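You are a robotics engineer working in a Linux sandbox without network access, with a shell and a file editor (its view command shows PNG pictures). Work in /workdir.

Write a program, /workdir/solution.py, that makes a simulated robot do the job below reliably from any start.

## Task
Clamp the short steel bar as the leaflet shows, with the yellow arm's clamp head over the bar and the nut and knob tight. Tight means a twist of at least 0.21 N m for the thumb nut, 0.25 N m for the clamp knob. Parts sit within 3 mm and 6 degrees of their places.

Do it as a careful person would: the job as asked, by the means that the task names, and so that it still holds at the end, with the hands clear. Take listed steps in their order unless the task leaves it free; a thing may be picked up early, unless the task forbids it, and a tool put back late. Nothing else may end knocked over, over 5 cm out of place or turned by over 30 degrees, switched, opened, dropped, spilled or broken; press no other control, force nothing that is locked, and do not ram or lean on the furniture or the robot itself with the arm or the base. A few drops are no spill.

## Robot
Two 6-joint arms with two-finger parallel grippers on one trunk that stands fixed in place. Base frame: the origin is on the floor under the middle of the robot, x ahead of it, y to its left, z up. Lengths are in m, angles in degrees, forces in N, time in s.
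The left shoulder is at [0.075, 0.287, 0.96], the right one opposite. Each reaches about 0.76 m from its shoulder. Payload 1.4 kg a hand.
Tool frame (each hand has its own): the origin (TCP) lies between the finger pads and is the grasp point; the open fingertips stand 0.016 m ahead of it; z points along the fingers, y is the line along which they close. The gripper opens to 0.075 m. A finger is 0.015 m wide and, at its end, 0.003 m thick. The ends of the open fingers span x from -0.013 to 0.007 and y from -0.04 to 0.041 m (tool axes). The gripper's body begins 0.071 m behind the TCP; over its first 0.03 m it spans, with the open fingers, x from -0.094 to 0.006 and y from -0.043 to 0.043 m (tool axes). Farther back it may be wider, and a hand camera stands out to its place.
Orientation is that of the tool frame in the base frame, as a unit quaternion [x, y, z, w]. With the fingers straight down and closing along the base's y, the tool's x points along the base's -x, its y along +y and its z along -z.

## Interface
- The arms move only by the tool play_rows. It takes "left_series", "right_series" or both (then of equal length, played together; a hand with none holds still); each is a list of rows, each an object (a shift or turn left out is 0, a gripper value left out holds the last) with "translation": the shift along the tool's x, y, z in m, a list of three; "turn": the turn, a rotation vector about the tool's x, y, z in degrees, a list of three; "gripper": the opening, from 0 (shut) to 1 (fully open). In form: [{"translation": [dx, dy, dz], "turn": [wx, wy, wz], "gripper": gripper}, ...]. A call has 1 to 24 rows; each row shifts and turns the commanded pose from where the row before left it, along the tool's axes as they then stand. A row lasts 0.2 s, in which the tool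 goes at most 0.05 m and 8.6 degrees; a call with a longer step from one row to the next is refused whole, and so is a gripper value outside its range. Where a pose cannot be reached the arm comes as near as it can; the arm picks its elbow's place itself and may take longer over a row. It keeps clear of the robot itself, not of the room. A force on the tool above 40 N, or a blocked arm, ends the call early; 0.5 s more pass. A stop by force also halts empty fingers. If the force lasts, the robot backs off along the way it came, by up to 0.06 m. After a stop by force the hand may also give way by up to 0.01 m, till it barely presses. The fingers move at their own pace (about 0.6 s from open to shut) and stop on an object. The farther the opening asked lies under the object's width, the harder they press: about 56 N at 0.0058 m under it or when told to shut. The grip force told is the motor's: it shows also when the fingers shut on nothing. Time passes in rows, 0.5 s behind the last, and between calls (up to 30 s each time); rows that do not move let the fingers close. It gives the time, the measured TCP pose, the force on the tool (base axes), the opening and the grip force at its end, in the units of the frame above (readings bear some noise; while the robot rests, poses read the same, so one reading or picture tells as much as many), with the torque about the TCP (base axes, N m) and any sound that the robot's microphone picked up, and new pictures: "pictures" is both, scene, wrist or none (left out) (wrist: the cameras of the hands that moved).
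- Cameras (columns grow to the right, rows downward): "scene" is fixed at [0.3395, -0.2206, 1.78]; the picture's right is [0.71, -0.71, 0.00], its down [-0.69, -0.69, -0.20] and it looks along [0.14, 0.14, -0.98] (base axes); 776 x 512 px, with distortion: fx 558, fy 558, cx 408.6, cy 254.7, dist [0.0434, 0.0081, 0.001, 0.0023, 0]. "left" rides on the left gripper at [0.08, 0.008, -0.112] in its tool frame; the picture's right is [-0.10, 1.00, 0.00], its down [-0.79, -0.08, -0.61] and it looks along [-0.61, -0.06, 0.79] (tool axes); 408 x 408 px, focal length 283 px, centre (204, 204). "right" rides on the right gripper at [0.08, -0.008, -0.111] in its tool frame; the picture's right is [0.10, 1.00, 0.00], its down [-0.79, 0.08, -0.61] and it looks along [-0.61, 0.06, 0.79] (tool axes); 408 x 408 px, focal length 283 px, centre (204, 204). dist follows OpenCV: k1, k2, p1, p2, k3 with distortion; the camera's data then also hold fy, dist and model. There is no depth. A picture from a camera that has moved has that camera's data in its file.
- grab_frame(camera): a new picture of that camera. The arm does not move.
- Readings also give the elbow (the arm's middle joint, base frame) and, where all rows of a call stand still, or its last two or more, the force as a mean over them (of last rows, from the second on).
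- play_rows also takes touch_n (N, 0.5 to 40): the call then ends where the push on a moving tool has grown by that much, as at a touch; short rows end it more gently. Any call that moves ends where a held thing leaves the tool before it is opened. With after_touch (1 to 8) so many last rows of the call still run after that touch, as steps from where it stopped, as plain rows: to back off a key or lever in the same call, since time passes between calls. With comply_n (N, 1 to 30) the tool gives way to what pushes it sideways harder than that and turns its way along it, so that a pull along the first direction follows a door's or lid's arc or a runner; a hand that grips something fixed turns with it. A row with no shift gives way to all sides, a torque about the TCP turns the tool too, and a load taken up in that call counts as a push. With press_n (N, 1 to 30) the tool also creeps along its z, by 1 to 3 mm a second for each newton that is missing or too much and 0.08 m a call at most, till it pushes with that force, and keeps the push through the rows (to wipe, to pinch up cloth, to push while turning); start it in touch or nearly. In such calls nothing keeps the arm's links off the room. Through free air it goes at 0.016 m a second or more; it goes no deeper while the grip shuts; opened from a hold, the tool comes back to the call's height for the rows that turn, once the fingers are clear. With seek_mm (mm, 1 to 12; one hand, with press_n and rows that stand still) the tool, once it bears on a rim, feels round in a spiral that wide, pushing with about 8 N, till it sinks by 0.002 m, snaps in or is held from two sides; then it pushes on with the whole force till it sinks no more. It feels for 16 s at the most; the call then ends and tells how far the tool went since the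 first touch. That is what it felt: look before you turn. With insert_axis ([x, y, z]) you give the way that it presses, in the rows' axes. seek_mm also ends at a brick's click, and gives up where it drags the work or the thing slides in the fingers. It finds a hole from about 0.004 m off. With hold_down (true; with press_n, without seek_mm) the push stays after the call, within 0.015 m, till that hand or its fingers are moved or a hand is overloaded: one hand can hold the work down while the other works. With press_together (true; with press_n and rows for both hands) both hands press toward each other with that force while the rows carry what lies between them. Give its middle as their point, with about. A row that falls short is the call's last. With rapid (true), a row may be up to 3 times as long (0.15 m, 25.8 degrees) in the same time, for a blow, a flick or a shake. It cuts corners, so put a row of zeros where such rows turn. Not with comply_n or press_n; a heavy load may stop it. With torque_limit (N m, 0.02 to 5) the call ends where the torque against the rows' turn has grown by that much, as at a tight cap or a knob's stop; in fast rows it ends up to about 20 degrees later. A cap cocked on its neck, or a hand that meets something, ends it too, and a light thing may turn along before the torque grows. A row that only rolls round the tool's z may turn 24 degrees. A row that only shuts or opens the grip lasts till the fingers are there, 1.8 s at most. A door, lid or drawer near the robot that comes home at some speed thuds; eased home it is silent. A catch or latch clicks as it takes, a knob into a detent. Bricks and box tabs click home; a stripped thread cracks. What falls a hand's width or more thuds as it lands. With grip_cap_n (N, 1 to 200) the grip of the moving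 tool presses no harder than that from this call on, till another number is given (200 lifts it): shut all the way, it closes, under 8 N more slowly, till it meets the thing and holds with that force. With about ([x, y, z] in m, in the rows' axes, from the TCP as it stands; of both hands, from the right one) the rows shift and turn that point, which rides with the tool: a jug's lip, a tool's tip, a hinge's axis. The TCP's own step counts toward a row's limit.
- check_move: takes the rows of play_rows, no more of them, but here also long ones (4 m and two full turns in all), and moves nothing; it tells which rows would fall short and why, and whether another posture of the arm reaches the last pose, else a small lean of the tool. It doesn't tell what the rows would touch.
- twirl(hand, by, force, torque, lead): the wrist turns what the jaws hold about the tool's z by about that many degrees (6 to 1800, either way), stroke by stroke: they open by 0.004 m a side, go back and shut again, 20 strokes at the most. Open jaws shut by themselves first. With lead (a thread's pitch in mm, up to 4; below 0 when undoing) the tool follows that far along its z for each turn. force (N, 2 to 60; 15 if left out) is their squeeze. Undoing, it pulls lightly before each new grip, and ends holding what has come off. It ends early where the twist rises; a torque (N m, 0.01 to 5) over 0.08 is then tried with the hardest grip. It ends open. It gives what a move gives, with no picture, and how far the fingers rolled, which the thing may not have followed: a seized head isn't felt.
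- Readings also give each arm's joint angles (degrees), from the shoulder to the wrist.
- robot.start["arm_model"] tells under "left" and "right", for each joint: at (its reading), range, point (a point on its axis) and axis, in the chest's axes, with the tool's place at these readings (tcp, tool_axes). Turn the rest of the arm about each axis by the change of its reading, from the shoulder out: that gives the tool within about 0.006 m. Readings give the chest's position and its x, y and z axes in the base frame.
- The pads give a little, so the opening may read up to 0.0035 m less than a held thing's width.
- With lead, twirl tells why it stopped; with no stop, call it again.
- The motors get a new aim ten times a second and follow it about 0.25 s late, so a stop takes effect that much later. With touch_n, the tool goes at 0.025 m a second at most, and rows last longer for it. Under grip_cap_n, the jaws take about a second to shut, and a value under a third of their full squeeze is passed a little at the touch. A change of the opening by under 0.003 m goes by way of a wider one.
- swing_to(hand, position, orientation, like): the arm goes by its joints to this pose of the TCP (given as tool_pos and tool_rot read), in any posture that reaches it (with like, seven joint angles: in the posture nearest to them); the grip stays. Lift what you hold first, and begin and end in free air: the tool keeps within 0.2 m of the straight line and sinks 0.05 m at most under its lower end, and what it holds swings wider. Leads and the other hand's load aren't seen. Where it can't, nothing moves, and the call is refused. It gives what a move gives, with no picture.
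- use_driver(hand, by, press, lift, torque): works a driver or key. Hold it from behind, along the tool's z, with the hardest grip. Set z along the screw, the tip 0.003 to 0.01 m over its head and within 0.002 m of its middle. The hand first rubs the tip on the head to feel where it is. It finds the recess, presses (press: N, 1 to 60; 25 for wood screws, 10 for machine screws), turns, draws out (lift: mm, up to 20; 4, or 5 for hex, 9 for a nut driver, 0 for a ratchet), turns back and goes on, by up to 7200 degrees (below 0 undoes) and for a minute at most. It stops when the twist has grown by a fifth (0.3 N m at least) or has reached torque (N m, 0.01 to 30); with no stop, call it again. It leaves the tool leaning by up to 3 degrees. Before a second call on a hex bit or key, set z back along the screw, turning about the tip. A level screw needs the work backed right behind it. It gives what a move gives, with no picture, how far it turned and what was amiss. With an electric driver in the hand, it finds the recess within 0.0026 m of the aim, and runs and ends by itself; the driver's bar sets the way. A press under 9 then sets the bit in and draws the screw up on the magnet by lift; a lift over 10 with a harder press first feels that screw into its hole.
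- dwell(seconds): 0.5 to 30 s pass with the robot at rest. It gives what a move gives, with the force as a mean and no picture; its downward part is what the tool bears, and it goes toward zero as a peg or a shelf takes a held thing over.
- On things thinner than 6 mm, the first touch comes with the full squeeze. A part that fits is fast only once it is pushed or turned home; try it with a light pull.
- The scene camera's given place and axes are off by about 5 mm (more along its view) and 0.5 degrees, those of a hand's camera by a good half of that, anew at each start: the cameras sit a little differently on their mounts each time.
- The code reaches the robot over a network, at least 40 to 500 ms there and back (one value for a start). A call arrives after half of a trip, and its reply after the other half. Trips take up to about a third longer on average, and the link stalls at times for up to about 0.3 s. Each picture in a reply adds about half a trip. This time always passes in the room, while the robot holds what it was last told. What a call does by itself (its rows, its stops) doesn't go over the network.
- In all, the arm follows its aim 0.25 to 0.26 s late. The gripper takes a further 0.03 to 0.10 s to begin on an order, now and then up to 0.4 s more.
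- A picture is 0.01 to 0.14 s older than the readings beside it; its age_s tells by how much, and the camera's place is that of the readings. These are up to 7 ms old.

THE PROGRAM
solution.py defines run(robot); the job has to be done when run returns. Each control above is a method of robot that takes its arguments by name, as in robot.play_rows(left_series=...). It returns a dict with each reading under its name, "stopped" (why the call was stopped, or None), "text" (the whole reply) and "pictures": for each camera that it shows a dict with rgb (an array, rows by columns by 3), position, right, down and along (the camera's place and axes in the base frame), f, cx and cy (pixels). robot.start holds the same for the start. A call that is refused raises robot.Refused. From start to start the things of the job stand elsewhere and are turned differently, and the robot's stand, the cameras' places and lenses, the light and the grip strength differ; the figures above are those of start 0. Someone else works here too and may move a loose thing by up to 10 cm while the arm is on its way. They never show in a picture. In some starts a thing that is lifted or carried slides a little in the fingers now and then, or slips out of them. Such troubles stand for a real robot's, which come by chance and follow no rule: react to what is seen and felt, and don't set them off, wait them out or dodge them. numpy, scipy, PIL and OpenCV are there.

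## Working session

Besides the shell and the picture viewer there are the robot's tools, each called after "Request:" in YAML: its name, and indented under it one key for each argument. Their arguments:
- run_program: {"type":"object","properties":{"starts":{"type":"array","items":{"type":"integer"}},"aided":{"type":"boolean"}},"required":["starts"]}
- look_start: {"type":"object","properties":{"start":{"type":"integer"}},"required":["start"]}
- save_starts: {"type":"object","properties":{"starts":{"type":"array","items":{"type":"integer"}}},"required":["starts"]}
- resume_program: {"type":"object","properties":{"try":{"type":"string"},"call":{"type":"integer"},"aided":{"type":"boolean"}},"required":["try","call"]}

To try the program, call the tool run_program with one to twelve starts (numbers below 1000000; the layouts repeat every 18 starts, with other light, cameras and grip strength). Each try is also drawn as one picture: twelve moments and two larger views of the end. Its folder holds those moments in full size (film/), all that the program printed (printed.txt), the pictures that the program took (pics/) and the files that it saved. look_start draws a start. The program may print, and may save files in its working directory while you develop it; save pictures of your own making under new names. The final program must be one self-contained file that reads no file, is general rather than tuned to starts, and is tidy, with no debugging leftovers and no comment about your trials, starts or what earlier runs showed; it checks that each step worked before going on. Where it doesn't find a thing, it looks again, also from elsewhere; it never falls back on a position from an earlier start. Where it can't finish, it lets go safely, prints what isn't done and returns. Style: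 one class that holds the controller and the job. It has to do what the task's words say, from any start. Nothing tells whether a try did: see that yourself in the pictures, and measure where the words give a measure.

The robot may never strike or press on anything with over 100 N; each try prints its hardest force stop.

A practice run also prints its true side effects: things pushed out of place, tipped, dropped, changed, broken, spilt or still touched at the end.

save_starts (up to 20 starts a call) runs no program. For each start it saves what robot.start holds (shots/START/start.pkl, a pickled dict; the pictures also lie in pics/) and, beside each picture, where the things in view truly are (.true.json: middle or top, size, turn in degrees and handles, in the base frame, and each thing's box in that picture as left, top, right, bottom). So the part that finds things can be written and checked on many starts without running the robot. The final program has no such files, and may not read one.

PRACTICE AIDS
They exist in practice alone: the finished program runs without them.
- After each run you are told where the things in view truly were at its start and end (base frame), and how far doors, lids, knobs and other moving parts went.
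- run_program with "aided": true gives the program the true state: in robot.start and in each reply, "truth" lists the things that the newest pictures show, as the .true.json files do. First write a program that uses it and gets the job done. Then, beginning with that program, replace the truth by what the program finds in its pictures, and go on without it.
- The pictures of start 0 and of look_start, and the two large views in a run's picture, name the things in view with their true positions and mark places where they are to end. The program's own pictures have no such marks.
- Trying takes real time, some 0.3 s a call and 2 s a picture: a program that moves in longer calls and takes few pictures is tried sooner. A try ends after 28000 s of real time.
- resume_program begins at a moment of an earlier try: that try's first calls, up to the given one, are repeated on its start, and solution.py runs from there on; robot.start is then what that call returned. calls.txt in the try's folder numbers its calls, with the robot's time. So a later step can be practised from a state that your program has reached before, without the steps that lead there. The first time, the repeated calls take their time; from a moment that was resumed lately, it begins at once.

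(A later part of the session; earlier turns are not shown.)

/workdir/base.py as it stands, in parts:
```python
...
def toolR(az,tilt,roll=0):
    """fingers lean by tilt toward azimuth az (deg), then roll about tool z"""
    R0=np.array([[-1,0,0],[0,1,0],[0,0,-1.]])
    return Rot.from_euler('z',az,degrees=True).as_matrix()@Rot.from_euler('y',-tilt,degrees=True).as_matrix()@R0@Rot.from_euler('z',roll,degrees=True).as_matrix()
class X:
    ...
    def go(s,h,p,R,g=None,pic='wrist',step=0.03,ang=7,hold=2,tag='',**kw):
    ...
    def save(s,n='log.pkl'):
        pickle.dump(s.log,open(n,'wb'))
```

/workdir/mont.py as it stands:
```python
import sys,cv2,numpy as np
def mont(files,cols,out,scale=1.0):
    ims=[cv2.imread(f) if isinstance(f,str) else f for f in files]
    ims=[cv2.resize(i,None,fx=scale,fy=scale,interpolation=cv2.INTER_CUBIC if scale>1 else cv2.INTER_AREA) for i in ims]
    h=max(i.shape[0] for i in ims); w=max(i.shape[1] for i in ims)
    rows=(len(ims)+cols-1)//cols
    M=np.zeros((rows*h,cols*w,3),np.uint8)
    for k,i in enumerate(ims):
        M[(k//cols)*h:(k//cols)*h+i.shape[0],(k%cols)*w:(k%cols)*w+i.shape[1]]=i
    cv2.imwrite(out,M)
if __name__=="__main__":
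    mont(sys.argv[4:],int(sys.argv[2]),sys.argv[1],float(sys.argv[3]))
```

View /workdir/v/a.png

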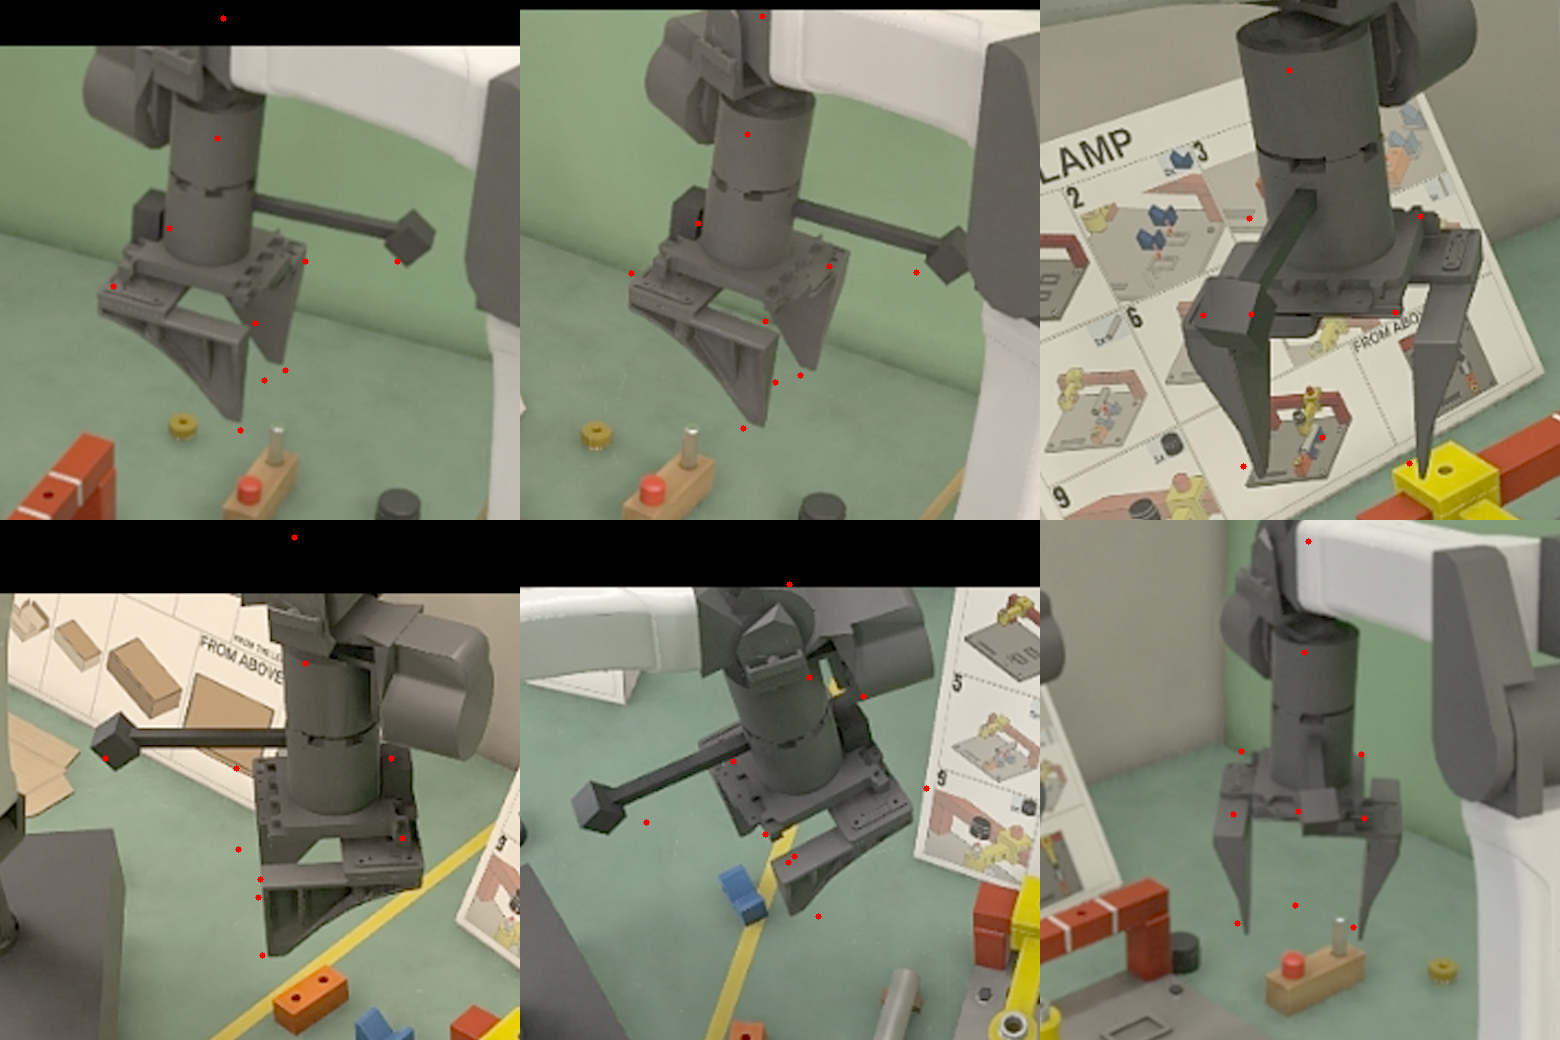

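```bash
cd /workdir; cat > kin.py <<'E'
import numpy as np
from scipy.spatial.transform import Rotation as Rot
def rot(axis,deg):
    return Rot.from_rotvec(np.asarray(axis,float)*np.radians(deg)).as_matrix()
def pose(R=np.eye(3),p=(0,0,0)):
    T=np.eye(4); T[:3,:3]=R; T[:3,3]=p; return T
inv=np.linalg.inv
Z=np.array([0,0,1.])
class Kin:
    def __init__(s,start,hand):
        m=start['arm_model'][hand]; j=[0,1,3,4,5,6]
        chest=np.array(start['chest position'])*1e3
        s.at=np.array(m['at'])[j]; s.range=np.array(m['range'])[j]
        s.pt=np.array(m['point'])[j]*1e3+chest; s.ax=np.array(m['axis'])[j]; s.ax/=np.linalg.norm(s.ax,axis=1)[:,None]
        A=np.array(m['tool_axes']); 
        s.home=pose(Rot.from_matrix(A.T).as_matrix(),np.array(m['tcp'])*1e3+chest)
        s.side=s.ax[0,2]
    def fk(s,q):
        T=np.eye(4)
        for p,a,d in zip(s.pt,s.ax,q-s.at):
            R=rot(a,d); T=T@pose(R,p-R@p)
        return T@s.home
    def ik(s,T):
        R=T[:3,:3]; z=R[:,2]
        W=T[:3,3]+R@[-44,0,-166.4]-[s.pt[0,0],s.pt[0,1],s.pt[1,2]]
        az=np.arctan2(W[1],W[0]); e=np.array([np.cos(az),np.sin(az),0]); n=np.array([-e[1],e[0],0])
        ph=np.arctan2(z@e,z[2])%(2*np.pi)
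        r=W@e-20-73.7*np.sin(ph); h=W[2]-73.7*np.cos(ph)
        D=np.hypot(r,h); a,b=264.,252.25
        c=np.clip((D*D-a*a-b*b)/(2*a*b),-1,1); el=np.arccos(c)
        q2=np.arctan2(r,h)-np.arctan2(b*np.sin(el),a+b*c)
        q4=el+np.radians(13.76); q5=ph-q2-q4
        q6=np.pi/2-s.side*np.arcsin(np.clip(z@n,-1,1))
        x0=np.cos(ph)*e-np.sin(ph)*Z
        q7=s.side*np.arctan2(np.cross(x0,R[:,0])@z,x0@R[:,0])
        return np.degrees([s.side*az,q2,q4,q5,q6,q7]),a+b-D
E
python3 -c "
from kin import *
import pickle
np.set_printoptions(precision=2,suppress=True)
st=pickle.load(open('shots/6/start.pkl','rb'))
for l in pickle.load(open('runs/003_start6/log.pkl','rb')):
    h=l['hand']; k=Kin(st,h); q=np.array(l[h+'_joint angles'])[[0,1,3,4,5,6]]
    T=pose(Rot.from_quat(l[h+'_tool_rot']).as_matrix(),np.array(l[h+'_tool_pos'])*1e3)
    F=k.fk(q); qc=k.ik(pose(l['cmd'][1],l['cmd'][0]*1e3))[0]
    p=l['pictures'][h]; C=pose(np.array([p['right'],p['down'],p['along']]).T,p['position']*1e3); M=inv(T)@C
    print(h,(F-T)[:3,3],Rot.from_matrix((inv(F)@T)[:3,:3]).as_rotvec(degrees=True),k.ik(T)[0]-q,'cmd',q-qc,M[:3,3],Rot.from_matrix(M[:3,:3]).as_rotvec(degrees=True))
"
```

```text
left [0.53 0.19 0.54] [-0.04  0.02  0.1 ] [ 0.05  0.01  0.14 -0.09  0.06 -0.04] cmd [ 0.14 -0.69 -0.31 -0.07 -0.68  0.04] [  79.85    8.69 -110.67] [-28.37 -31.26  91.73]
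left [-0.03  0.24  0.09] [-0.03  0.03 -0.  ] [ 0.04  0.09 -0.07  0.05  0.04  0.06] cmd [-0.34 -0.48 -0.34  0.11 -0.62 -0.26] [  80.1     8.96 -110.72] [-28.44 -31.35  91.71]
left [-0.18  0.24 -0.4 ] [ 0.05  0.02 -0.02] [ 0.01  0.06 -0.14  0.08 -0.05  0.01] cmd [ 0.09 -1.47  2.07 -0.93 -0.45  0.16] [  80.28    8.75 -110.26] [-28.5  -31.29  91.74]
left [ 0.01 -0.16 -0.08] [ 0.07 -0.02 -0.09] [-0.03 -0.04  0.12 -0.17 -0.05  0.01] cmd [-0.21 -0.21 -0.24  0.11 -0.68 -0.18] [  79.87    8.46 -110.49] [-28.51 -31.25  91.79]
left [0.32 0.82 0.02] [ 0.05 -0.    0.05] [ 0.09  0.07 -0.09  0.04  0.02  0.01] cmd [-0.42 -3.79  6.64 -4.49 -0.68 -0.26] [  80.14    9.08 -110.55] [-28.42 -31.26  91.81]
left [-0.04 -0.16 -0.02] [-0.02 -0.05  0.  ] [ 0.    0.03 -0.   -0.05  0.06 -0.02] cmd [-0.33 -1.8   7.45 -3.73 -0.74 -0.29] [  80.1     8.71 -110.76] [-28.42 -31.27  91.74]
left [0.35 0.2  0.14] [-0.03  0.11 -0.02] [ 0.06  0.01  0.11 -0.01  0.06  0.07] cmd [-1.45 -1.31  3.13 -1.72  0.1  -1.35] [  80.03    9.08 -110.86] [-28.36 -31.41  91.72]
right [-0.01  0.34  0.36] [0.04 0.07 0.08] [-0.05  0.03  0.08 -0.04  0.04  0.03] cmd [-0.02  0.05 -0.11 -0.23  0.   -0.02] [  79.94   -7.32 -110.61] [-30.5  -27.6   80.98]
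right [ 0.24 -0.14  0.  ] [-0.01 -0.04 -0.01] [ 0.02 -0.08  0.16 -0.11 -0.01  0.02] cmd [-0.2  -0.38  0.1   0.28 -0.1  -0.1 ] [  79.89   -7.21 -110.76] [-30.52 -27.66  81.08]
right [-0.14 -0.21  0.16] [-0.01 -0.15 -0.18] [ 0.03 -0.08  0.2  -0.27 -0.   -0.15] cmd [ 0.24  1.21 -1.22  0.91 -0.34  0.56] [  79.69   -7.06 -111.09] [-30.44 -27.66  81.14]
right [0.24 0.55 0.35] [-0.02  0.06  0.12] [-0.06 -0.    0.12 -0.05 -0.02  0.06] cmd [ 0.51 -0.96  0.47  0.66  0.69  0.59] [  79.71   -7.32 -110.6 ] [-30.53 -27.63  81.  ]
right [-0.06  0.24 -0.05] [-0.1  -0.08 -0.02] [-0.07 -0.06  0.14 -0.13 -0.14 -0.08] cmd [ 0.29  0.67  0.71 -0.38  0.45  0.22] [  79.59   -6.86 -110.66] [-30.45 -27.69  81.07]
right [ 0.06 -0.08  0.11] [-0.08 -0.04 -0.08] [-0.02 -0.02  0.11 -0.12 -0.09 -0.09] cmd [ 0.22  0.79 -0.24  0.13 -0.48 -0.31] [  80.04   -7.04 -111.02] [-30.47 -27.76  81.11]
right [-0.19  0.1   0.26] [0.   0.03 0.  ] [-0.02  0.09 -0.06 -0.   -0.01 -0.02] cmd [ 0.12 -0.71 -0.53  0.32 -0.48 -0.31] [  80.55   -6.94 -111.03] [-30.56 -27.69  81.05]
```

```bash
cd /workdir; cat > col.py <<'E'
import numpy as np
from kin import *
def grid(xs,ys,zs): return np.array(np.meshgrid(xs,ys,zs)).reshape(3,-1).T
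def hand_points(w):
    P=[]
    for z in np.arange(16,-72,-8.):
        x0=max(-94,-3-0.85*(16-z)) if z>-50 else -94; t=3+(16-z)*0.3
        for s in(-1,1): P.append(grid(np.linspace(x0,7,max(2,int((7-x0)/12)+1)),[s*w/2,s*(w/2+t)],[z]))
    P.append(grid(np.linspace(-94,6,7),np.linspace(-45,45,7),[-71,-90]))
    P.append(grid([70,88,106],[-22,0,22],[-104,-122,-140])); P.append(grid([0,20,40,60],[-10,10],[-115]))
    P.append(grid([-76,-44,-12],[-32,0,32],[-110,-140,-170,-200]))
    return np.vstack(P)
def boxdist(P,lo,hi):
    d=np.maximum(np.array(lo)-P,P-np.array(hi)); return np.linalg.norm(np.maximum(d,0),axis=-1)+np.minimum(d.max(-1),0)
E
cat > e.py <<'E'
import sys; sys.path.insert(0,'/workdir')
from base import *
from col import *
def run(robot):
    x=X(robot); rng=np.random.default_rng(1)
    tr={t['name']+str(i):t for i,t in enumerate(robot.start['truth'])}
    arm=[t for t in tr.values() if 'arm' in t['name']][0]; a=np.array(arm['axis']); a/=np.linalg.norm(a); b=np.cross(Z,a)
    F=pose(np.array([a,b,Z]).T,np.array(arm['centre'])*1e3+134*a-62*b-92*Z)
    boxes=[((-900,-900,-99),(900,900,10)),((-188,90,0),(88,135,120)),((-160,-22,65),(-108,135,125)),((-8,-120,0),(8,-70,45)),((130,-25,0),(235,15,75)),((-450,-200,0),(-200,200,35)),((100,-200,0),(350,200,30)),((-500,190,0),(400,400,100)),((-500,240,0),(400,400,200)),((-500,280,0),(400,400,270))]
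    HP=hand_points(75)
    def clear(T):
        Pw=HP@T[:3,:3].T+T[:3,3]; P=(Pw-F[:3,3])@F[:3,:3]
        return min(min(boxdist(P,*b).min() for b in boxes),boxdist(Pw,(-200,-450,0),(130,450,1000)).min())
    def ok(k,T):
        q,m=k.ik(T); return m>8 and (q>k.range[:,0]+6).all() and (q<k.range[:,1]-6).all() and clear(T)>25
    for h,park,targets in(('right',[0.27,-0.45,1.0],[(0,-40,30)]*8+[(-134,0,100)]*4+[(0,112,100)]*4+[(180,-5,50)]*4+[(127,-91,10)]*2+[(298,-29,10)]*2),('left',[0.27,0.45,1.0],[(0,-40,30)]*5+[(-134,0,100)]*5+[(-134,112,110)]*3+[(-248,5,20)]*4+[(-368,116,20)]*3+[(-307,-73,20)]*3)):
        if h=='right': x.go('left',[0.27,0.45,1.0],toolR(0,0),pic='none')
        k=Kin(robot.start,h)
        for tg in targets:
            p0,R0=x.cmd[h]
            for it in range(4000):
                c=F[:3,:3]@tg+F[:3,3]; az=np.degrees(np.arctan2(*(c-k.pt[0])[1::-1]))
                R=toolR(az+rng.uniform(-50,50),rng.uniform(-5,45),rng.uniform(-50,50))
                p=c-R@(np.array([-.61,0,.79])*rng.uniform(10,90+it/20)+[rng.uniform(-10,50),rng.uniform(-20,20),0])
                if not ok(k,pose(R,p)): continue
                rv=Rot.from_matrix(R0.T@R).as_rotvec()
                if all(ok(k,pose(R0@Rot.from_rotvec(rv*t).as_matrix(),p0*1e3*(1-t)+p*t)) for t in np.linspace(0,1,12)[1:]): break
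            else:
                print('none',tg); x.go(h,p0+[0,0,0.08],R0,pic='none'); continue
            x.go(h,p/1e3,R,g=float(rng.choice([0,0.2,0.4,0.6,1,1])),hold=4,tag=str(tg))
        p0,R0=x.cmd[h]; x.go(h,[p0[0]-.03,p0[1],1.0],R0,pic='none'); x.go(h,park,toolR(0,0),g=1,pic='both')
    x.save()
E
cp e.py solution.py
```

```text
(no output)
```

Request:
run_program:
  starts: [6,24]
  aided: true

```text
start 6: the program ran to its end; ended at 154 s after 52 calls; force stops 0; side effects: none; picture: runs/004_start6/film.png
truly, at the start (base frame, m): vee block middle [0.229, 0.135, 0.755], turned 22.0 degrees; vee block middle [0.381, 0.255, 0.755], turned -44.0 degrees; end stop middle [0.32, 0.312, 0.753], turned -50.0 degrees; short steel bar middle [0.326, 0.148, 0.76], turned -45.0 degrees; index pin middle [0.601, -0.141, 0.767], turned -45.0 degrees; small ram middle [0.644, -0.184, 0.776], turned -45.0 degrees; thumb nut middle [0.523, -0.185, 0.748], turned 153.0 degrees; clamp knob middle [0.688, -0.262, 0.754], turned 59.0 degrees; small clamp arm middle [0.447, 0.108, 0.832], slid to 0.0 (shut 0.0, open 0.164); leaflet middle [0.657, 0.298, 0.873], turned -55.0 degrees
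truly, at the end (base frame, m): vee block middle [0.196, 0.062, 0.755], turned 21.0 degrees; vee block middle [0.381, 0.255, 0.755], turned -44.0 degrees; end stop middle [0.32, 0.312, 0.753], turned -50.0 degrees; short steel bar middle [0.326, 0.148, 0.76], turned -45.0 degrees; index pin middle [0.601, -0.141, 0.767], turned -45.0 degrees; small ram middle [0.644, -0.184, 0.776], turned -45.0 degrees; thumb nut middle [0.523, -0.185, 0.748], turned 153.0 degrees; clamp knob middle [0.688, -0.262, 0.754], turned 59.0 degrees; flat parts box right lid wing middle [0.057, 0.648, 0.741], turned to 0.0 degrees (shut 90.0, open 0.0); small clamp arm middle [0.447, 0.108, 0.832], slid to 0.0 (shut 0.0, open 0.164); leaflet middle [0.2, 0.816, 0.873], turned -45.0 degrees; leaflet middle [0.657, 0.298, 0.873], turned -55.0 degrees
truly, parts that move: small clamp arm slides from 0 (shut) to 164 (open) mm: 0 at the start, 0 to 0 on the way, 0 at the end; flat parts box right lid wing turns from 90 (shut) to 0 (open) degrees: 0 at the start, 0 to 0 on the way, 0 at the end
, 112, 110) left t 122.0 cmd [0.4587 0.1588 0.9127] err [-2.0671  1.0496  2.0431] rot [-0.62 -0.29  0.42] F [-6.1, 3.1, -2.6] q [21.8, 31.4, 0.0, 78.2, 62.7, 82.6, -61.6] w 0.0
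(-134, 112, 110) left t 124.1 cmd [0.4551 0.1982 0.9147] err [-0.89   -3.9707  1.194 ] rot [-0.43 -0.26 -0.55] F [-4.0, 0.8, -0.9] q [19.0, 31.7, 0.0, 78.0, 64.0, 88.6, -48.5] w 0.03
(-248, 5, 20) left t 127.3 cmd [0.2665 0.1737 0.828 ] err [-0.6505 -3.418  -2.0589] rot [ 0.05  0.85 -0.14] F [3.5, -1.4, -0.8] q [34.1, 12.5, 0.0, 127.8, 37.9, 91.4, -5.2] w 0.045
(-248, 5, 20) left t 129.0 cmd [0.2921 0.1586 0.8297] err [-0.8597 -3.8441 -0.5721] rot [-0.37 -0.78  0.06] F [-4.6, 1.9, 0.7] q [33.2, 21.6, 0.0, 115.4, 45.8, 89.8, -7.2] w 0.0
(-248, 5, 20) left t 130.7 cmd [0.3135 0.1723 0.8301] err [ 0.4141 -3.6689 -3.788 ] rot [0.54 0.55 0.03] F [2.8, -2.6, -1.1] q [29.6, 21.3, 0.0, 115.8, 42.4, 89.9, -15.1] w 0.03
(-248, 5, 20) left t 132.8 cmd [0.3101 0.1959 0.8313] err [ 2.3209 -5.358  -2.3304] rot [-0.28  0.05  0.22] F [3.3, -2.5, -0.4] q [29.0, 20.8, 0.0, 116.8, 44.9, 92.2, -27.7] w 0.0149
(-368, 116, 20) left t 135.3 cmd [0.2721 0.339  0.8263] err [ 1.9397 -0.2823 -1.6144] rot [0.39 0.68 0.02] F [3.7, 0.1, -1.0] q [-1.7, 4.1, 0.0, 138.2, 35.4, 90.1, -46.1] w 0.0002
(-368, 116, 20) left t 137.3 cmd [0.2768 0.3333 0.8301] err [ 0.0063 -0.5444 -0.4142] rot [ 0.06 -0.59 -0.9 ] F [-3.8, -0.4, -0.2] q [-2.0, 8.9, 0.0, 132.0, 41.3, 89.5, -37.1] w 0.0152
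(-368, 116, 20) left t 139.9 cmd [0.269  0.3261 0.8204] err [-0.2137 -2.8646 -0.9476] rot [-0.31  0.63 -0.88] F [3.2, -0.5, -0.5] q [-5.4, 9.3, 0.0, 134.2, 37.1, 89.8, -5.1] w 0.0746
(-307, -73, 20) left t 144.3 cmd [0.2424 0.1641 0.8259] err [-1.1526  0.0662  1.4583] rot [-0.27 -0.    0.49] F [-2.2, 3.7, 0.4] q [43.1, 13.4, 0.0, 127.7, 43.6, 90.2, -32.8] w 0.0746
(-307, -73, 20) left t 146.3 cmd [0.2394 0.1502 0.8309] err [-0.3541  0.186  -0.6158] rot [0.34 0.37 0.73] F [2.6, -1.7, -1.2] q [46.9, 10.2, 0.0, 130.0, 40.7, 90.4, -38.7] w 0.0304
(-307, -73, 20) left t 148.2 cmd [0.2288 0.1749 0.8246] err [ 0.702  -2.3666  0.6602] rot [0.66 0.11 0.21] F [2.6, -4.5, 0.0] q [41.8, -1.9, 0.0, 143.3, 32.1, 84.5, -51.0] w 0.0304
 left t 150.4 cmd [0.1988 0.1749 1.    ] err [-0.698   0.8334 -5.3   ] rot [ 0.52  0.57 -0.15] F [0.9, 1.4, -2.7] q [46.8, -18.5, 0.0, 115.7, 76.1, 84.5, -46.3] w 0.0304
 left t 154.2 cmd [0.27 0.45 1.  ] err [ 0.2 -2.  -2. ] rot [-0.23 -0.46 -0.57] F [-3.8, -2.6, -3.0] q [-30.3, 4.5, 0.0, 95.8, 79.5, 89.6, -30.9] w 0.0748

start 24: the program ran to its end; ended at 154 s after 52 calls; force stops 0; side effects: none; picture: runs/004_start24/film.png
truly, at the start (base frame, m): vee block middle [0.229, 0.135, 0.755], turned 22.0 degrees; vee block middle [0.381, 0.255, 0.755], turned -44.0 degrees; end stop middle [0.32, 0.312, 0.753], turned -50.0 degrees; short steel bar middle [0.326, 0.148, 0.76], turned -45.0 degrees; index pin middle [0.601, -0.141, 0.767], turned -45.0 degrees; small ram middle [0.643, -0.184, 0.776], turned -45.0 degrees; thumb nut middle [0.523, -0.185, 0.748], turned 153.0 degrees; clamp knob middle [0.687, -0.263, 0.754], turned 59.0 degrees; small clamp arm middle [0.447, 0.108, 0.832], slid to 0.0 (shut 0.0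, open 0.164); leaflet middle [0.657, 0.298, 0.873], turned -55.0 degrees
truly, at the end (base frame, m): vee block middle [0.229, 0.135, 0.755], turned 22.0 degrees; vee block middle [0.381, 0.255, 0.755], turned -44.0 degrees; end stop middle [0.32, 0.312, 0.753], turned -50.0 degrees; short steel bar middle [0.326, 0.148, 0.76], turned -45.0 degrees; index pin middle [0.601, -0.141, 0.767], turned -45.0 degrees; small ram middle [0.643, -0.184, 0.776], turned -45.0 degrees; thumb nut middle [0.523, -0.185, 0.748], turned 153.0 degrees; clamp knob middle [0.687, -0.263, 0.754], turned 59.0 degrees; flat parts box right lid wing middle [0.057, 0.648, 0.741], turned to 0.0 degrees (shut 90.0, open 0.0); small clamp arm middle [0.447, 0.108, 0.832], slid to 0.0 (shut 0.0, open 0.164); leaflet middle [0.201, 0.816, 0.873], turned -45.0 degrees; leaflet middle [0.657, 0.298, 0.873], turned -55.0 degrees
truly, parts that move: small clamp arm slides from 0 (shut) to 164 (open) mm: 0 at the start, 0 to 0 on the way, 0 at the end; flat parts box right lid wing turns from 90 (shut) to 0 (open) degrees: 0 at the start, 0 to 0 on the way, 0 at the end
2, 110) left t 122.2 cmd [0.4587 0.1587 0.9127] err [-2.1595  0.3613  1.4431] rot [-0.63 -0.1   0.62] F [-6.7, 2.0, -2.1] q [21.8, 31.7, 0.0, 78.0, 62.8, 82.6, -61.4] w 0.0
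(-134, 112, 110) left t 124.3 cmd [0.4551 0.1982 0.9147] err [-0.063  -2.9573  1.094 ] rot [-0.48 -0.37 -0.89] F [-2.4, 0.6, -0.4] q [18.9, 31.7, 0.0, 78.0, 63.8, 88.5, -49.0] w 0.0298
(-248, 5, 20) left t 127.4 cmd [0.2664 0.1737 0.828 ] err [ 0.568   0.3255 -1.7589] rot [ 0.15  0.45 -0.32] F [3.0, -3.5, -0.2] q [33.5, 12.0, 0.0, 128.4, 37.6, 91.6, -5.9] w 0.045
(-248, 5, 20) left t 129.1 cmd [0.2921 0.1586 0.8297] err [-2.7521  0.6807 -1.8721] rot [ 0.25 -0.4  -0.11] F [-4.0, 1.4, -0.5] q [32.9, 21.6, 0.0, 116.0, 45.8, 90.1, -7.7] w 0.0
(-248, 5, 20) left t 130.8 cmd [0.3135 0.1723 0.8301] err [-1.4685 -0.2597 -4.488 ] rot [0.71 0.36 0.14] F [3.1, -3.4, -1.3] q [29.3, 20.7, 0.0, 116.9, 41.8, 90.2, -15.1] w 0.03
(-248, 5, 20) left t 132.8 cmd [0.31   0.1958 0.8313] err [ 0.7555 -2.5463 -3.6304] rot [-0.12  0.09  0.28] F [3.0, -1.3, -1.0] q [28.9, 20.4, 0.0, 117.7, 44.4, 92.4, -27.7] w 0.0151
(-368, 116, 20) left t 135.3 cmd [0.272  0.3389 0.8263] err [-1.1398  1.0535 -0.7144] rot [0.3  0.47 0.08] F [4.2, -0.6, -0.7] q [-2.1, 3.2, 0.0, 138.9, 35.4, 90.1, -46.5] w 0.0
(-368, 116, 20) left t 137.2 cmd [0.2768 0.3333 0.8301] err [-2.0775  0.8879 -0.7142] rot [ 0.43 -0.21 -0.23] F [-3.0, -0.4, 0.0] q [-2.3, 9.0, 0.0, 132.1, 41.5, 89.7, -36.7] w 0.0149
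(-368, 116, 20) left t 139.8 cmd [0.269  0.326  0.8204] err [-0.8029 -0.6265 -0.8476] rot [-0.19  0.4  -0.69] F [3.2, -0.6, -0.4] q [-5.9, 8.9, 0.0, 134.6, 36.8, 89.8, -5.4] w 0.0749
(-307, -73, 20) left t 144.1 cmd [0.2423 0.1641 0.8259] err [-1.1262  1.1544 -1.7417] rot [-0.57 -0.21  0.77] F [-1.9, 3.8, 1.1] q [42.8, 13.4, 0.0, 128.5, 42.4, 90.1, -32.8] w 0.0749
(-307, -73, 20) left t 146.1 cmd [0.2393 0.1502 0.8309] err [-0.6403  0.6769 -2.2158] rot [0.34 0.37 1.  ] F [2.9, -1.5, -0.9] q [46.8, 10.5, 0.0, 130.2, 40.3, 90.4, -38.4] w 0.0306
(-307, -73, 20) left t 148.0 cmd [0.2288 0.1749 0.8246] err [-0.662  -1.0662 -0.9398] rot [ 0.99 -0.08  0.02] F [1.7, -3.8, -0.9] q [42.0, -1.8, 0.0, 143.7, 31.7, 84.7, -50.9] w 0.0306
 left t 150.2 cmd [0.1988 0.1749 1.    ] err [ 0.638   0.2338 -5.1   ] rot [ 0.35  0.58 -0.13] F [1.4, 0.0, -2.5] q [46.7, -18.2, 0.0, 115.4, 76.0, 84.5, -46.3] w 0.0306
 left t 154.0 cmd [0.27 0.45 1.  ] err [-1.  -2.7 -1.2] rot [-0.34 -0.46 -0.69] F [-2.7, -2.6, -3.2] q [-30.4, 4.3, 0.0, 95.8, 79.7, 89.5, -31.1] w 0.0747
```

```bash
cd /workdir; ls runs
```

```text
002_start6
003_start6
004_start24
004_start6
```

```bash
cd /workdir; python3 -c "
import cv2,pickle
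from mont import mont
L=[l for l in pickle.load(open('runs/004_start24/log.pkl','rb')) if l['tag']]
print(len(L))
ims=[]
for i,l in enumerate(L):
    im=l['pictures'][l['hand']]['rgb'][::-1,::-1,::-1].copy(); cv2.putText(im,str(i),(5,400),0,1,(255,255,255),2); ims.append(im)
mont(ims,8,'v/a.png',0.5)
"
```

```text
46
```

View /workdir/v/a.png

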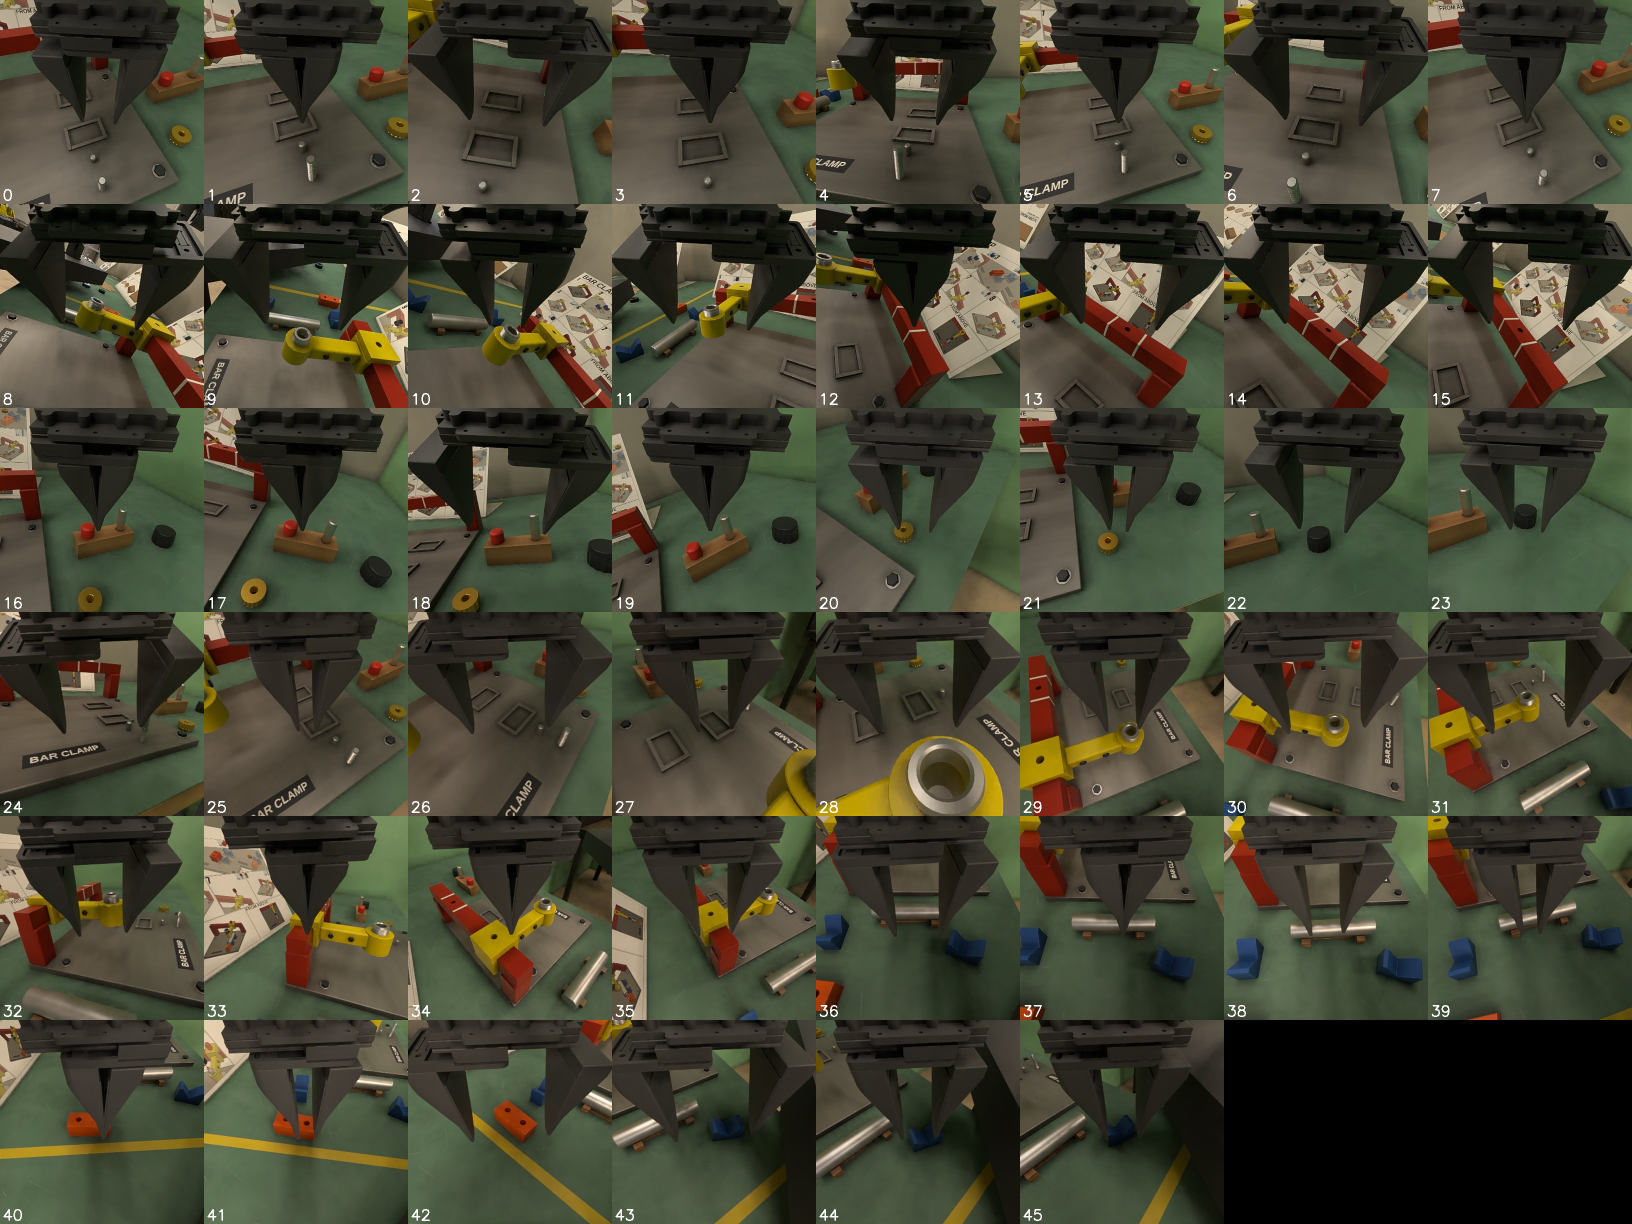

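```bash
cd /workdir; cat > crop.py <<'E'
import cv2,pickle,numpy as np
from mont import mont
def crop(im,x,y,r,size=400,gamma=0.7):
    k=size/(2*r)
    o=cv2.warpAffine(im,np.array([[k,0,size/2-k*x],[0,k,size/2-k*y]]),(size,size),flags=cv2.INTER_CUBIC)
    return (255*(o/255.)**gamma).astype(np.uint8)
E
python3 -c "
from crop import *
L=[l for l in pickle.load(open('runs/004_start24/log.pkl','rb')) if l['tag']]
I=[l['pictures'][l['hand']]['rgb'][::-1,::-1,::-1].copy() for l in L]
mont([crop(I[i],x,y,r) for i,x,y,r in((4,200,290,75),(2,170,290,75),(9,280,290,125),(30,170,220,130),(33,250,260,150),(32,90,230,90),(34,190,290,100),(13,240,290,110),(38,230,270,150),(38,345,295,55),(42,215,205,55),(18,220,260,80),(18,115,375,35),(18,375,285,40),(1,280,300,90),(38,45,285,55))],4,'v/a.png')
"
```

```text
(no output)
```

View /workdir/v/a.png

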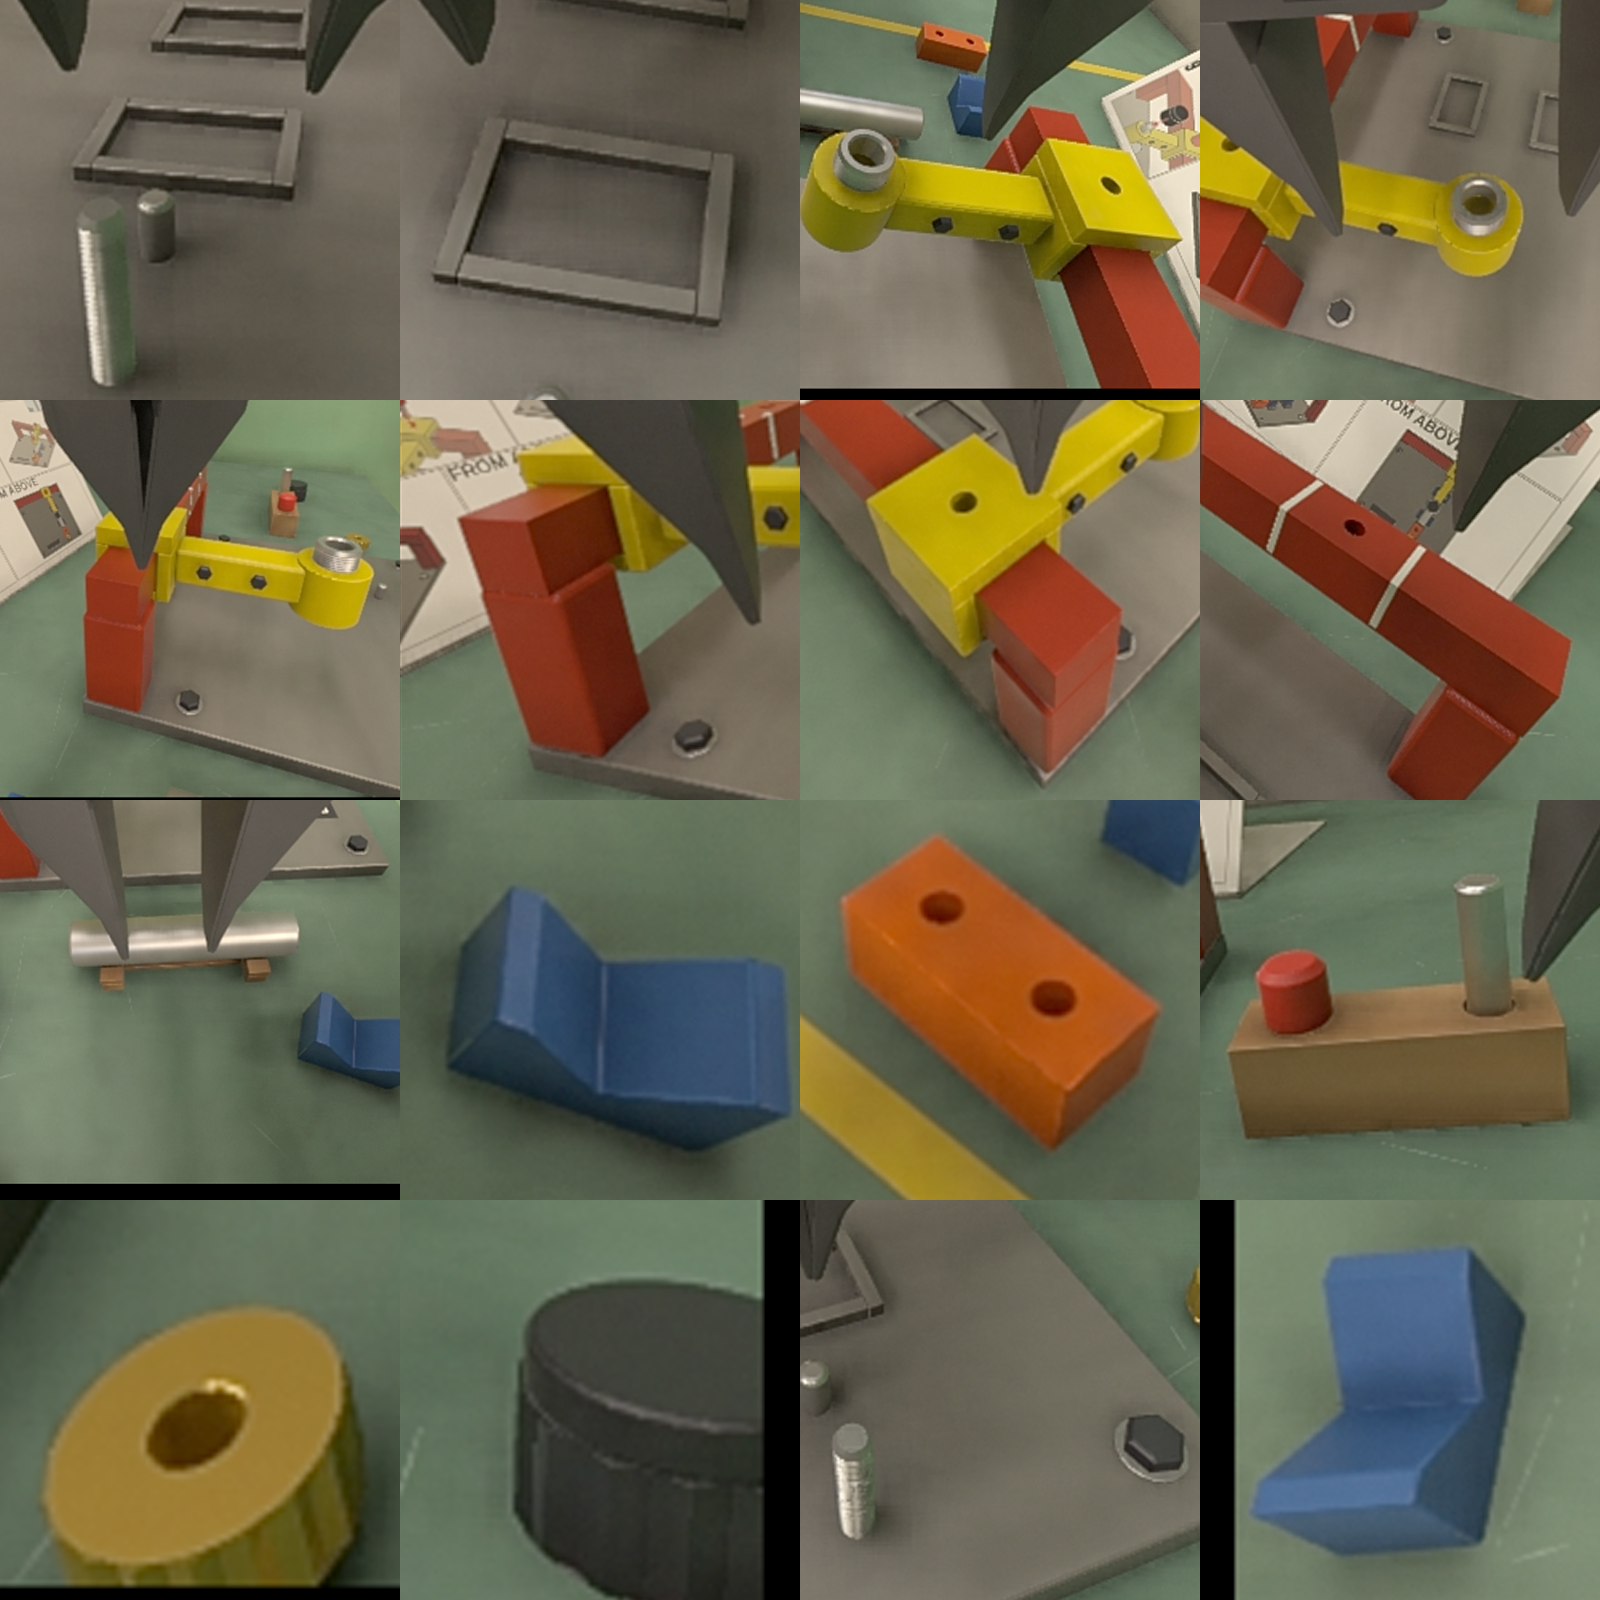

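```bash
mkdir -p /workdir/src; cd /workdir/src; cat > a_geom.py <<'E'
"""Builds the bar clamp as its leaflet shows.

Lengths are in mm and angles in degrees.  A pose is a 4 x 4 matrix; a twist is a small turn followed
by a small shift, six numbers in the axes of the pose that it changes.
"""
from types import SimpleNamespace as Record

import cv2
import numpy as np
from numpy.linalg import inv, norm
from scipy.ndimage import gaussian_filter1d
from scipy.optimize import least_squares
from scipy.spatial import ConvexHull
from scipy.spatial.transform import Rotation

X, Y, Z = np.eye(3)


# ---------------------------------------------------------------- poses

def pose(turn=(0, 0, 0), at=(0, 0, 0)):
    """A pose from a rotation (matrix or vector) and a place."""
    T = np.eye(4)
    T[:3, :3] = turn if np.ndim(turn) == 2 else cv2.Rodrigues(np.radians(np.array(turn, float)))[0]
    T[:3, 3] = at
    return T


def shift(x=0.0, y=0.0, z=0.0):
    return pose(at=(x, y, z))


def twisted(T, twist):
    return T @ pose(twist[:3], twist[3:])


def twist_between(A, B):
    D = inv(A) @ B
    return np.r_[Rotation.from_matrix(D[:3, :3]).as_rotvec(degrees=True), D[:3, 3]]


def carry(T, points):
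    return np.asarray(points, float) @ T[:3, :3].T + T[:3, 3]


def adjoint(T):
    """Takes twists in the axes of T to the axes that T is given in."""
    R = T[:3, :3]
    return np.block([[R, np.zeros((3, 3))], [np.radians(np.cross(T[:3, 3], R.T).T), R]])


def spread(turn, move, about=np.eye(4)):
    """The covariance of a twist that scatters so much in the axes of the pose `about`."""
    A = adjoint(about)
    return A @ np.diag(np.r_[np.ones(3) * turn, np.ones(3) * move] ** 2) @ A.T


def heading(vector):
    return np.degrees(np.arctan2(vector[1], vector[0]))


def wrapped(angle, period=360):
    return (angle + period / 2) % period - period / 2


def lattice(*axes):
    return np.stack(np.meshgrid(*axes, indexing="ij"), -1).reshape(-1, len(axes)).astype(float)


# ---------------------------------------------------------------- convex solids

def solid(corners, colour, step=3.0):
    """The hull of some corners, with its faces and with points along its edges."""
    corners = np.asarray(corners, float)
    hull = ConvexHull(corners)
    _, first, face = np.unique(hull.equations.round(4) + 0.0, axis=0, return_index=True, return_inverse=True)
    face = face.ravel()
    points, tangents, sides = [], [], []
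    for i, (triangle, neighbours) in enumerate(zip(hull.simplices, hull.neighbors)):
        for k, j in enumerate(neighbours):
            if face[i] < face[j]:
                a, b = corners[np.delete(triangle, k)]
                n = max(1, round(norm(b - a) / step))
                points += [a + (b - a) * (m + 0.5) / n for m in range(n)]
                tangents += [(b - a) / norm(b - a)] * n
                sides += [(face[i], face[j])] * n
    planes, sides = hull.equations[first], np.array(sides)
    middle = (corners.min(0) + corners.max(0)) / 2
    return Record(corners=corners, colour=colour, planes=planes, middle=middle,
                  radius=norm(corners - middle, axis=1).max(), points=np.array(points),
                  tangents=np.array(tangents), sides=sides,
                  sharp=(planes[sides[:, 0], :3] * planes[sides[:, 1], :3]).sum(1) < 0.85)


def box(xs, ys, zs, colour, step=3.0):
    return solid(lattice(xs, ys, zs), colour, step)


def turned(profile, colour, at=(0, 0), lying=False, facets=24):
    """A round solid from (radius, height) pairs, upright or lying along y."""
    angle = np.arange(facets) * 2 * np.pi / facets
    corners = np.vstack([np.c_[at[0] + 1.005 * r * np.cos(angle), at[1] + 1.005 * r * np.sin(angle),
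                               np.full(facets, h)] for r, h in profile])
    return solid(corners[:, [0, 2, 1]] if lying else corners, colour, 2.5)


def disc(radius, height, colour, at=(0, 0)):
    """A flat round mark, as the mouth of a hole."""
    return turned([(radius, height - 0.3), (radius, height + 0.05)], colour, at, facets=16)


def cast(bodies, rays):
    """Follows rays from the camera into (solids, pose) pairs: depth, colour and normal of the first hit."""
    depth = np.full(len(rays), np.inf)
    colours = np.full(len(rays), "", object)
    normals = np.zeros((len(rays), 3))
    length = norm(rays, axis=1)
    for solids, T in bodies:
        eye, local = inv(T)[:3, 3], rays @ T[:3, :3]
        for s in solids:
            to = s.middle - eye
            near = np.flatnonzero(to @ to - (np.maximum(local @ to, 0) / length) ** 2 < s.radius ** 2)
            if len(near):
                slope = local[near] @ s.planes[:, :3].T + 1e-12
                reach = -(s.planes[:, :3] @ eye + s.planes[:, 3]) / slope
                entries = np.where(slope < 0, reach, -np.inf)
                entry = entries.max(1)
                hit = (entry < np.where(slope > 0, reach, np.inf).min(1)) & (entry > 1) & (entry < depth[near])
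                depth[near[hit]], colours[near[hit]] = entry[hit], s.colour
                normals[near[hit]] = s.planes[entries[hit].argmax(1), :3] @ T[:3, :3].T
    return depth, colours, normals
E
cd ..; python3 -c "
import pickle,numpy as np,cv2
from scipy.spatial.transform import Rotation as Rot
from kin import *
from mont import mont
np.set_printoptions(precision=2,suppress=True)
A={'left':[],'right':[]}
for s in range(18):
    l=pickle.load(open(f'shots/{s}/start.pkl','rb'))
    for h in A:
        T=pose(Rot.from_quat(l[h+'_tool_rot']).as_matrix(),np.array(l[h+'_tool_pos'])*1e3)
        p=l['pictures'][h]; C=pose(np.array([p['right'],p['down'],p['along']]).T,p['position']*1e3); M=inv(T)@C
        A[h].append((np.r_[M[:3,3],Rot.from_matrix(M[:3,:3]).as_rotvec(degrees=True),l[h+'_width']*1e3],p['rgb']))
        assert 'dist' not in p
for h in A:
    M=np.array([a[0] for a in A[h]]); print(h,M.mean(0),M.std(0))
    I=np.array([a[1] for a in A[h]]).astype(float)
    cv2.imwrite(f'v/{h}.png',np.hstack([255*(I.mean(0)/255)**.6,255*(I.max(0)/255)**.6]).astype(np.uint8)[::-1,::-1,::-1])
mont(['v/left.png','v/right.png'],1,'v/a.png',1.8)
"
```

```text
left [  79.96    7.89 -111.07  -28.42  -31.36   91.75   75.  ] [0.58 0.9  0.15 0.06 0.09 0.1  0.12]
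right [  79.99   -7.78 -110.87  -30.55  -27.7    81.11   75.04] [0.35 0.54 0.19 0.07 0.07 0.08 0.16]
```

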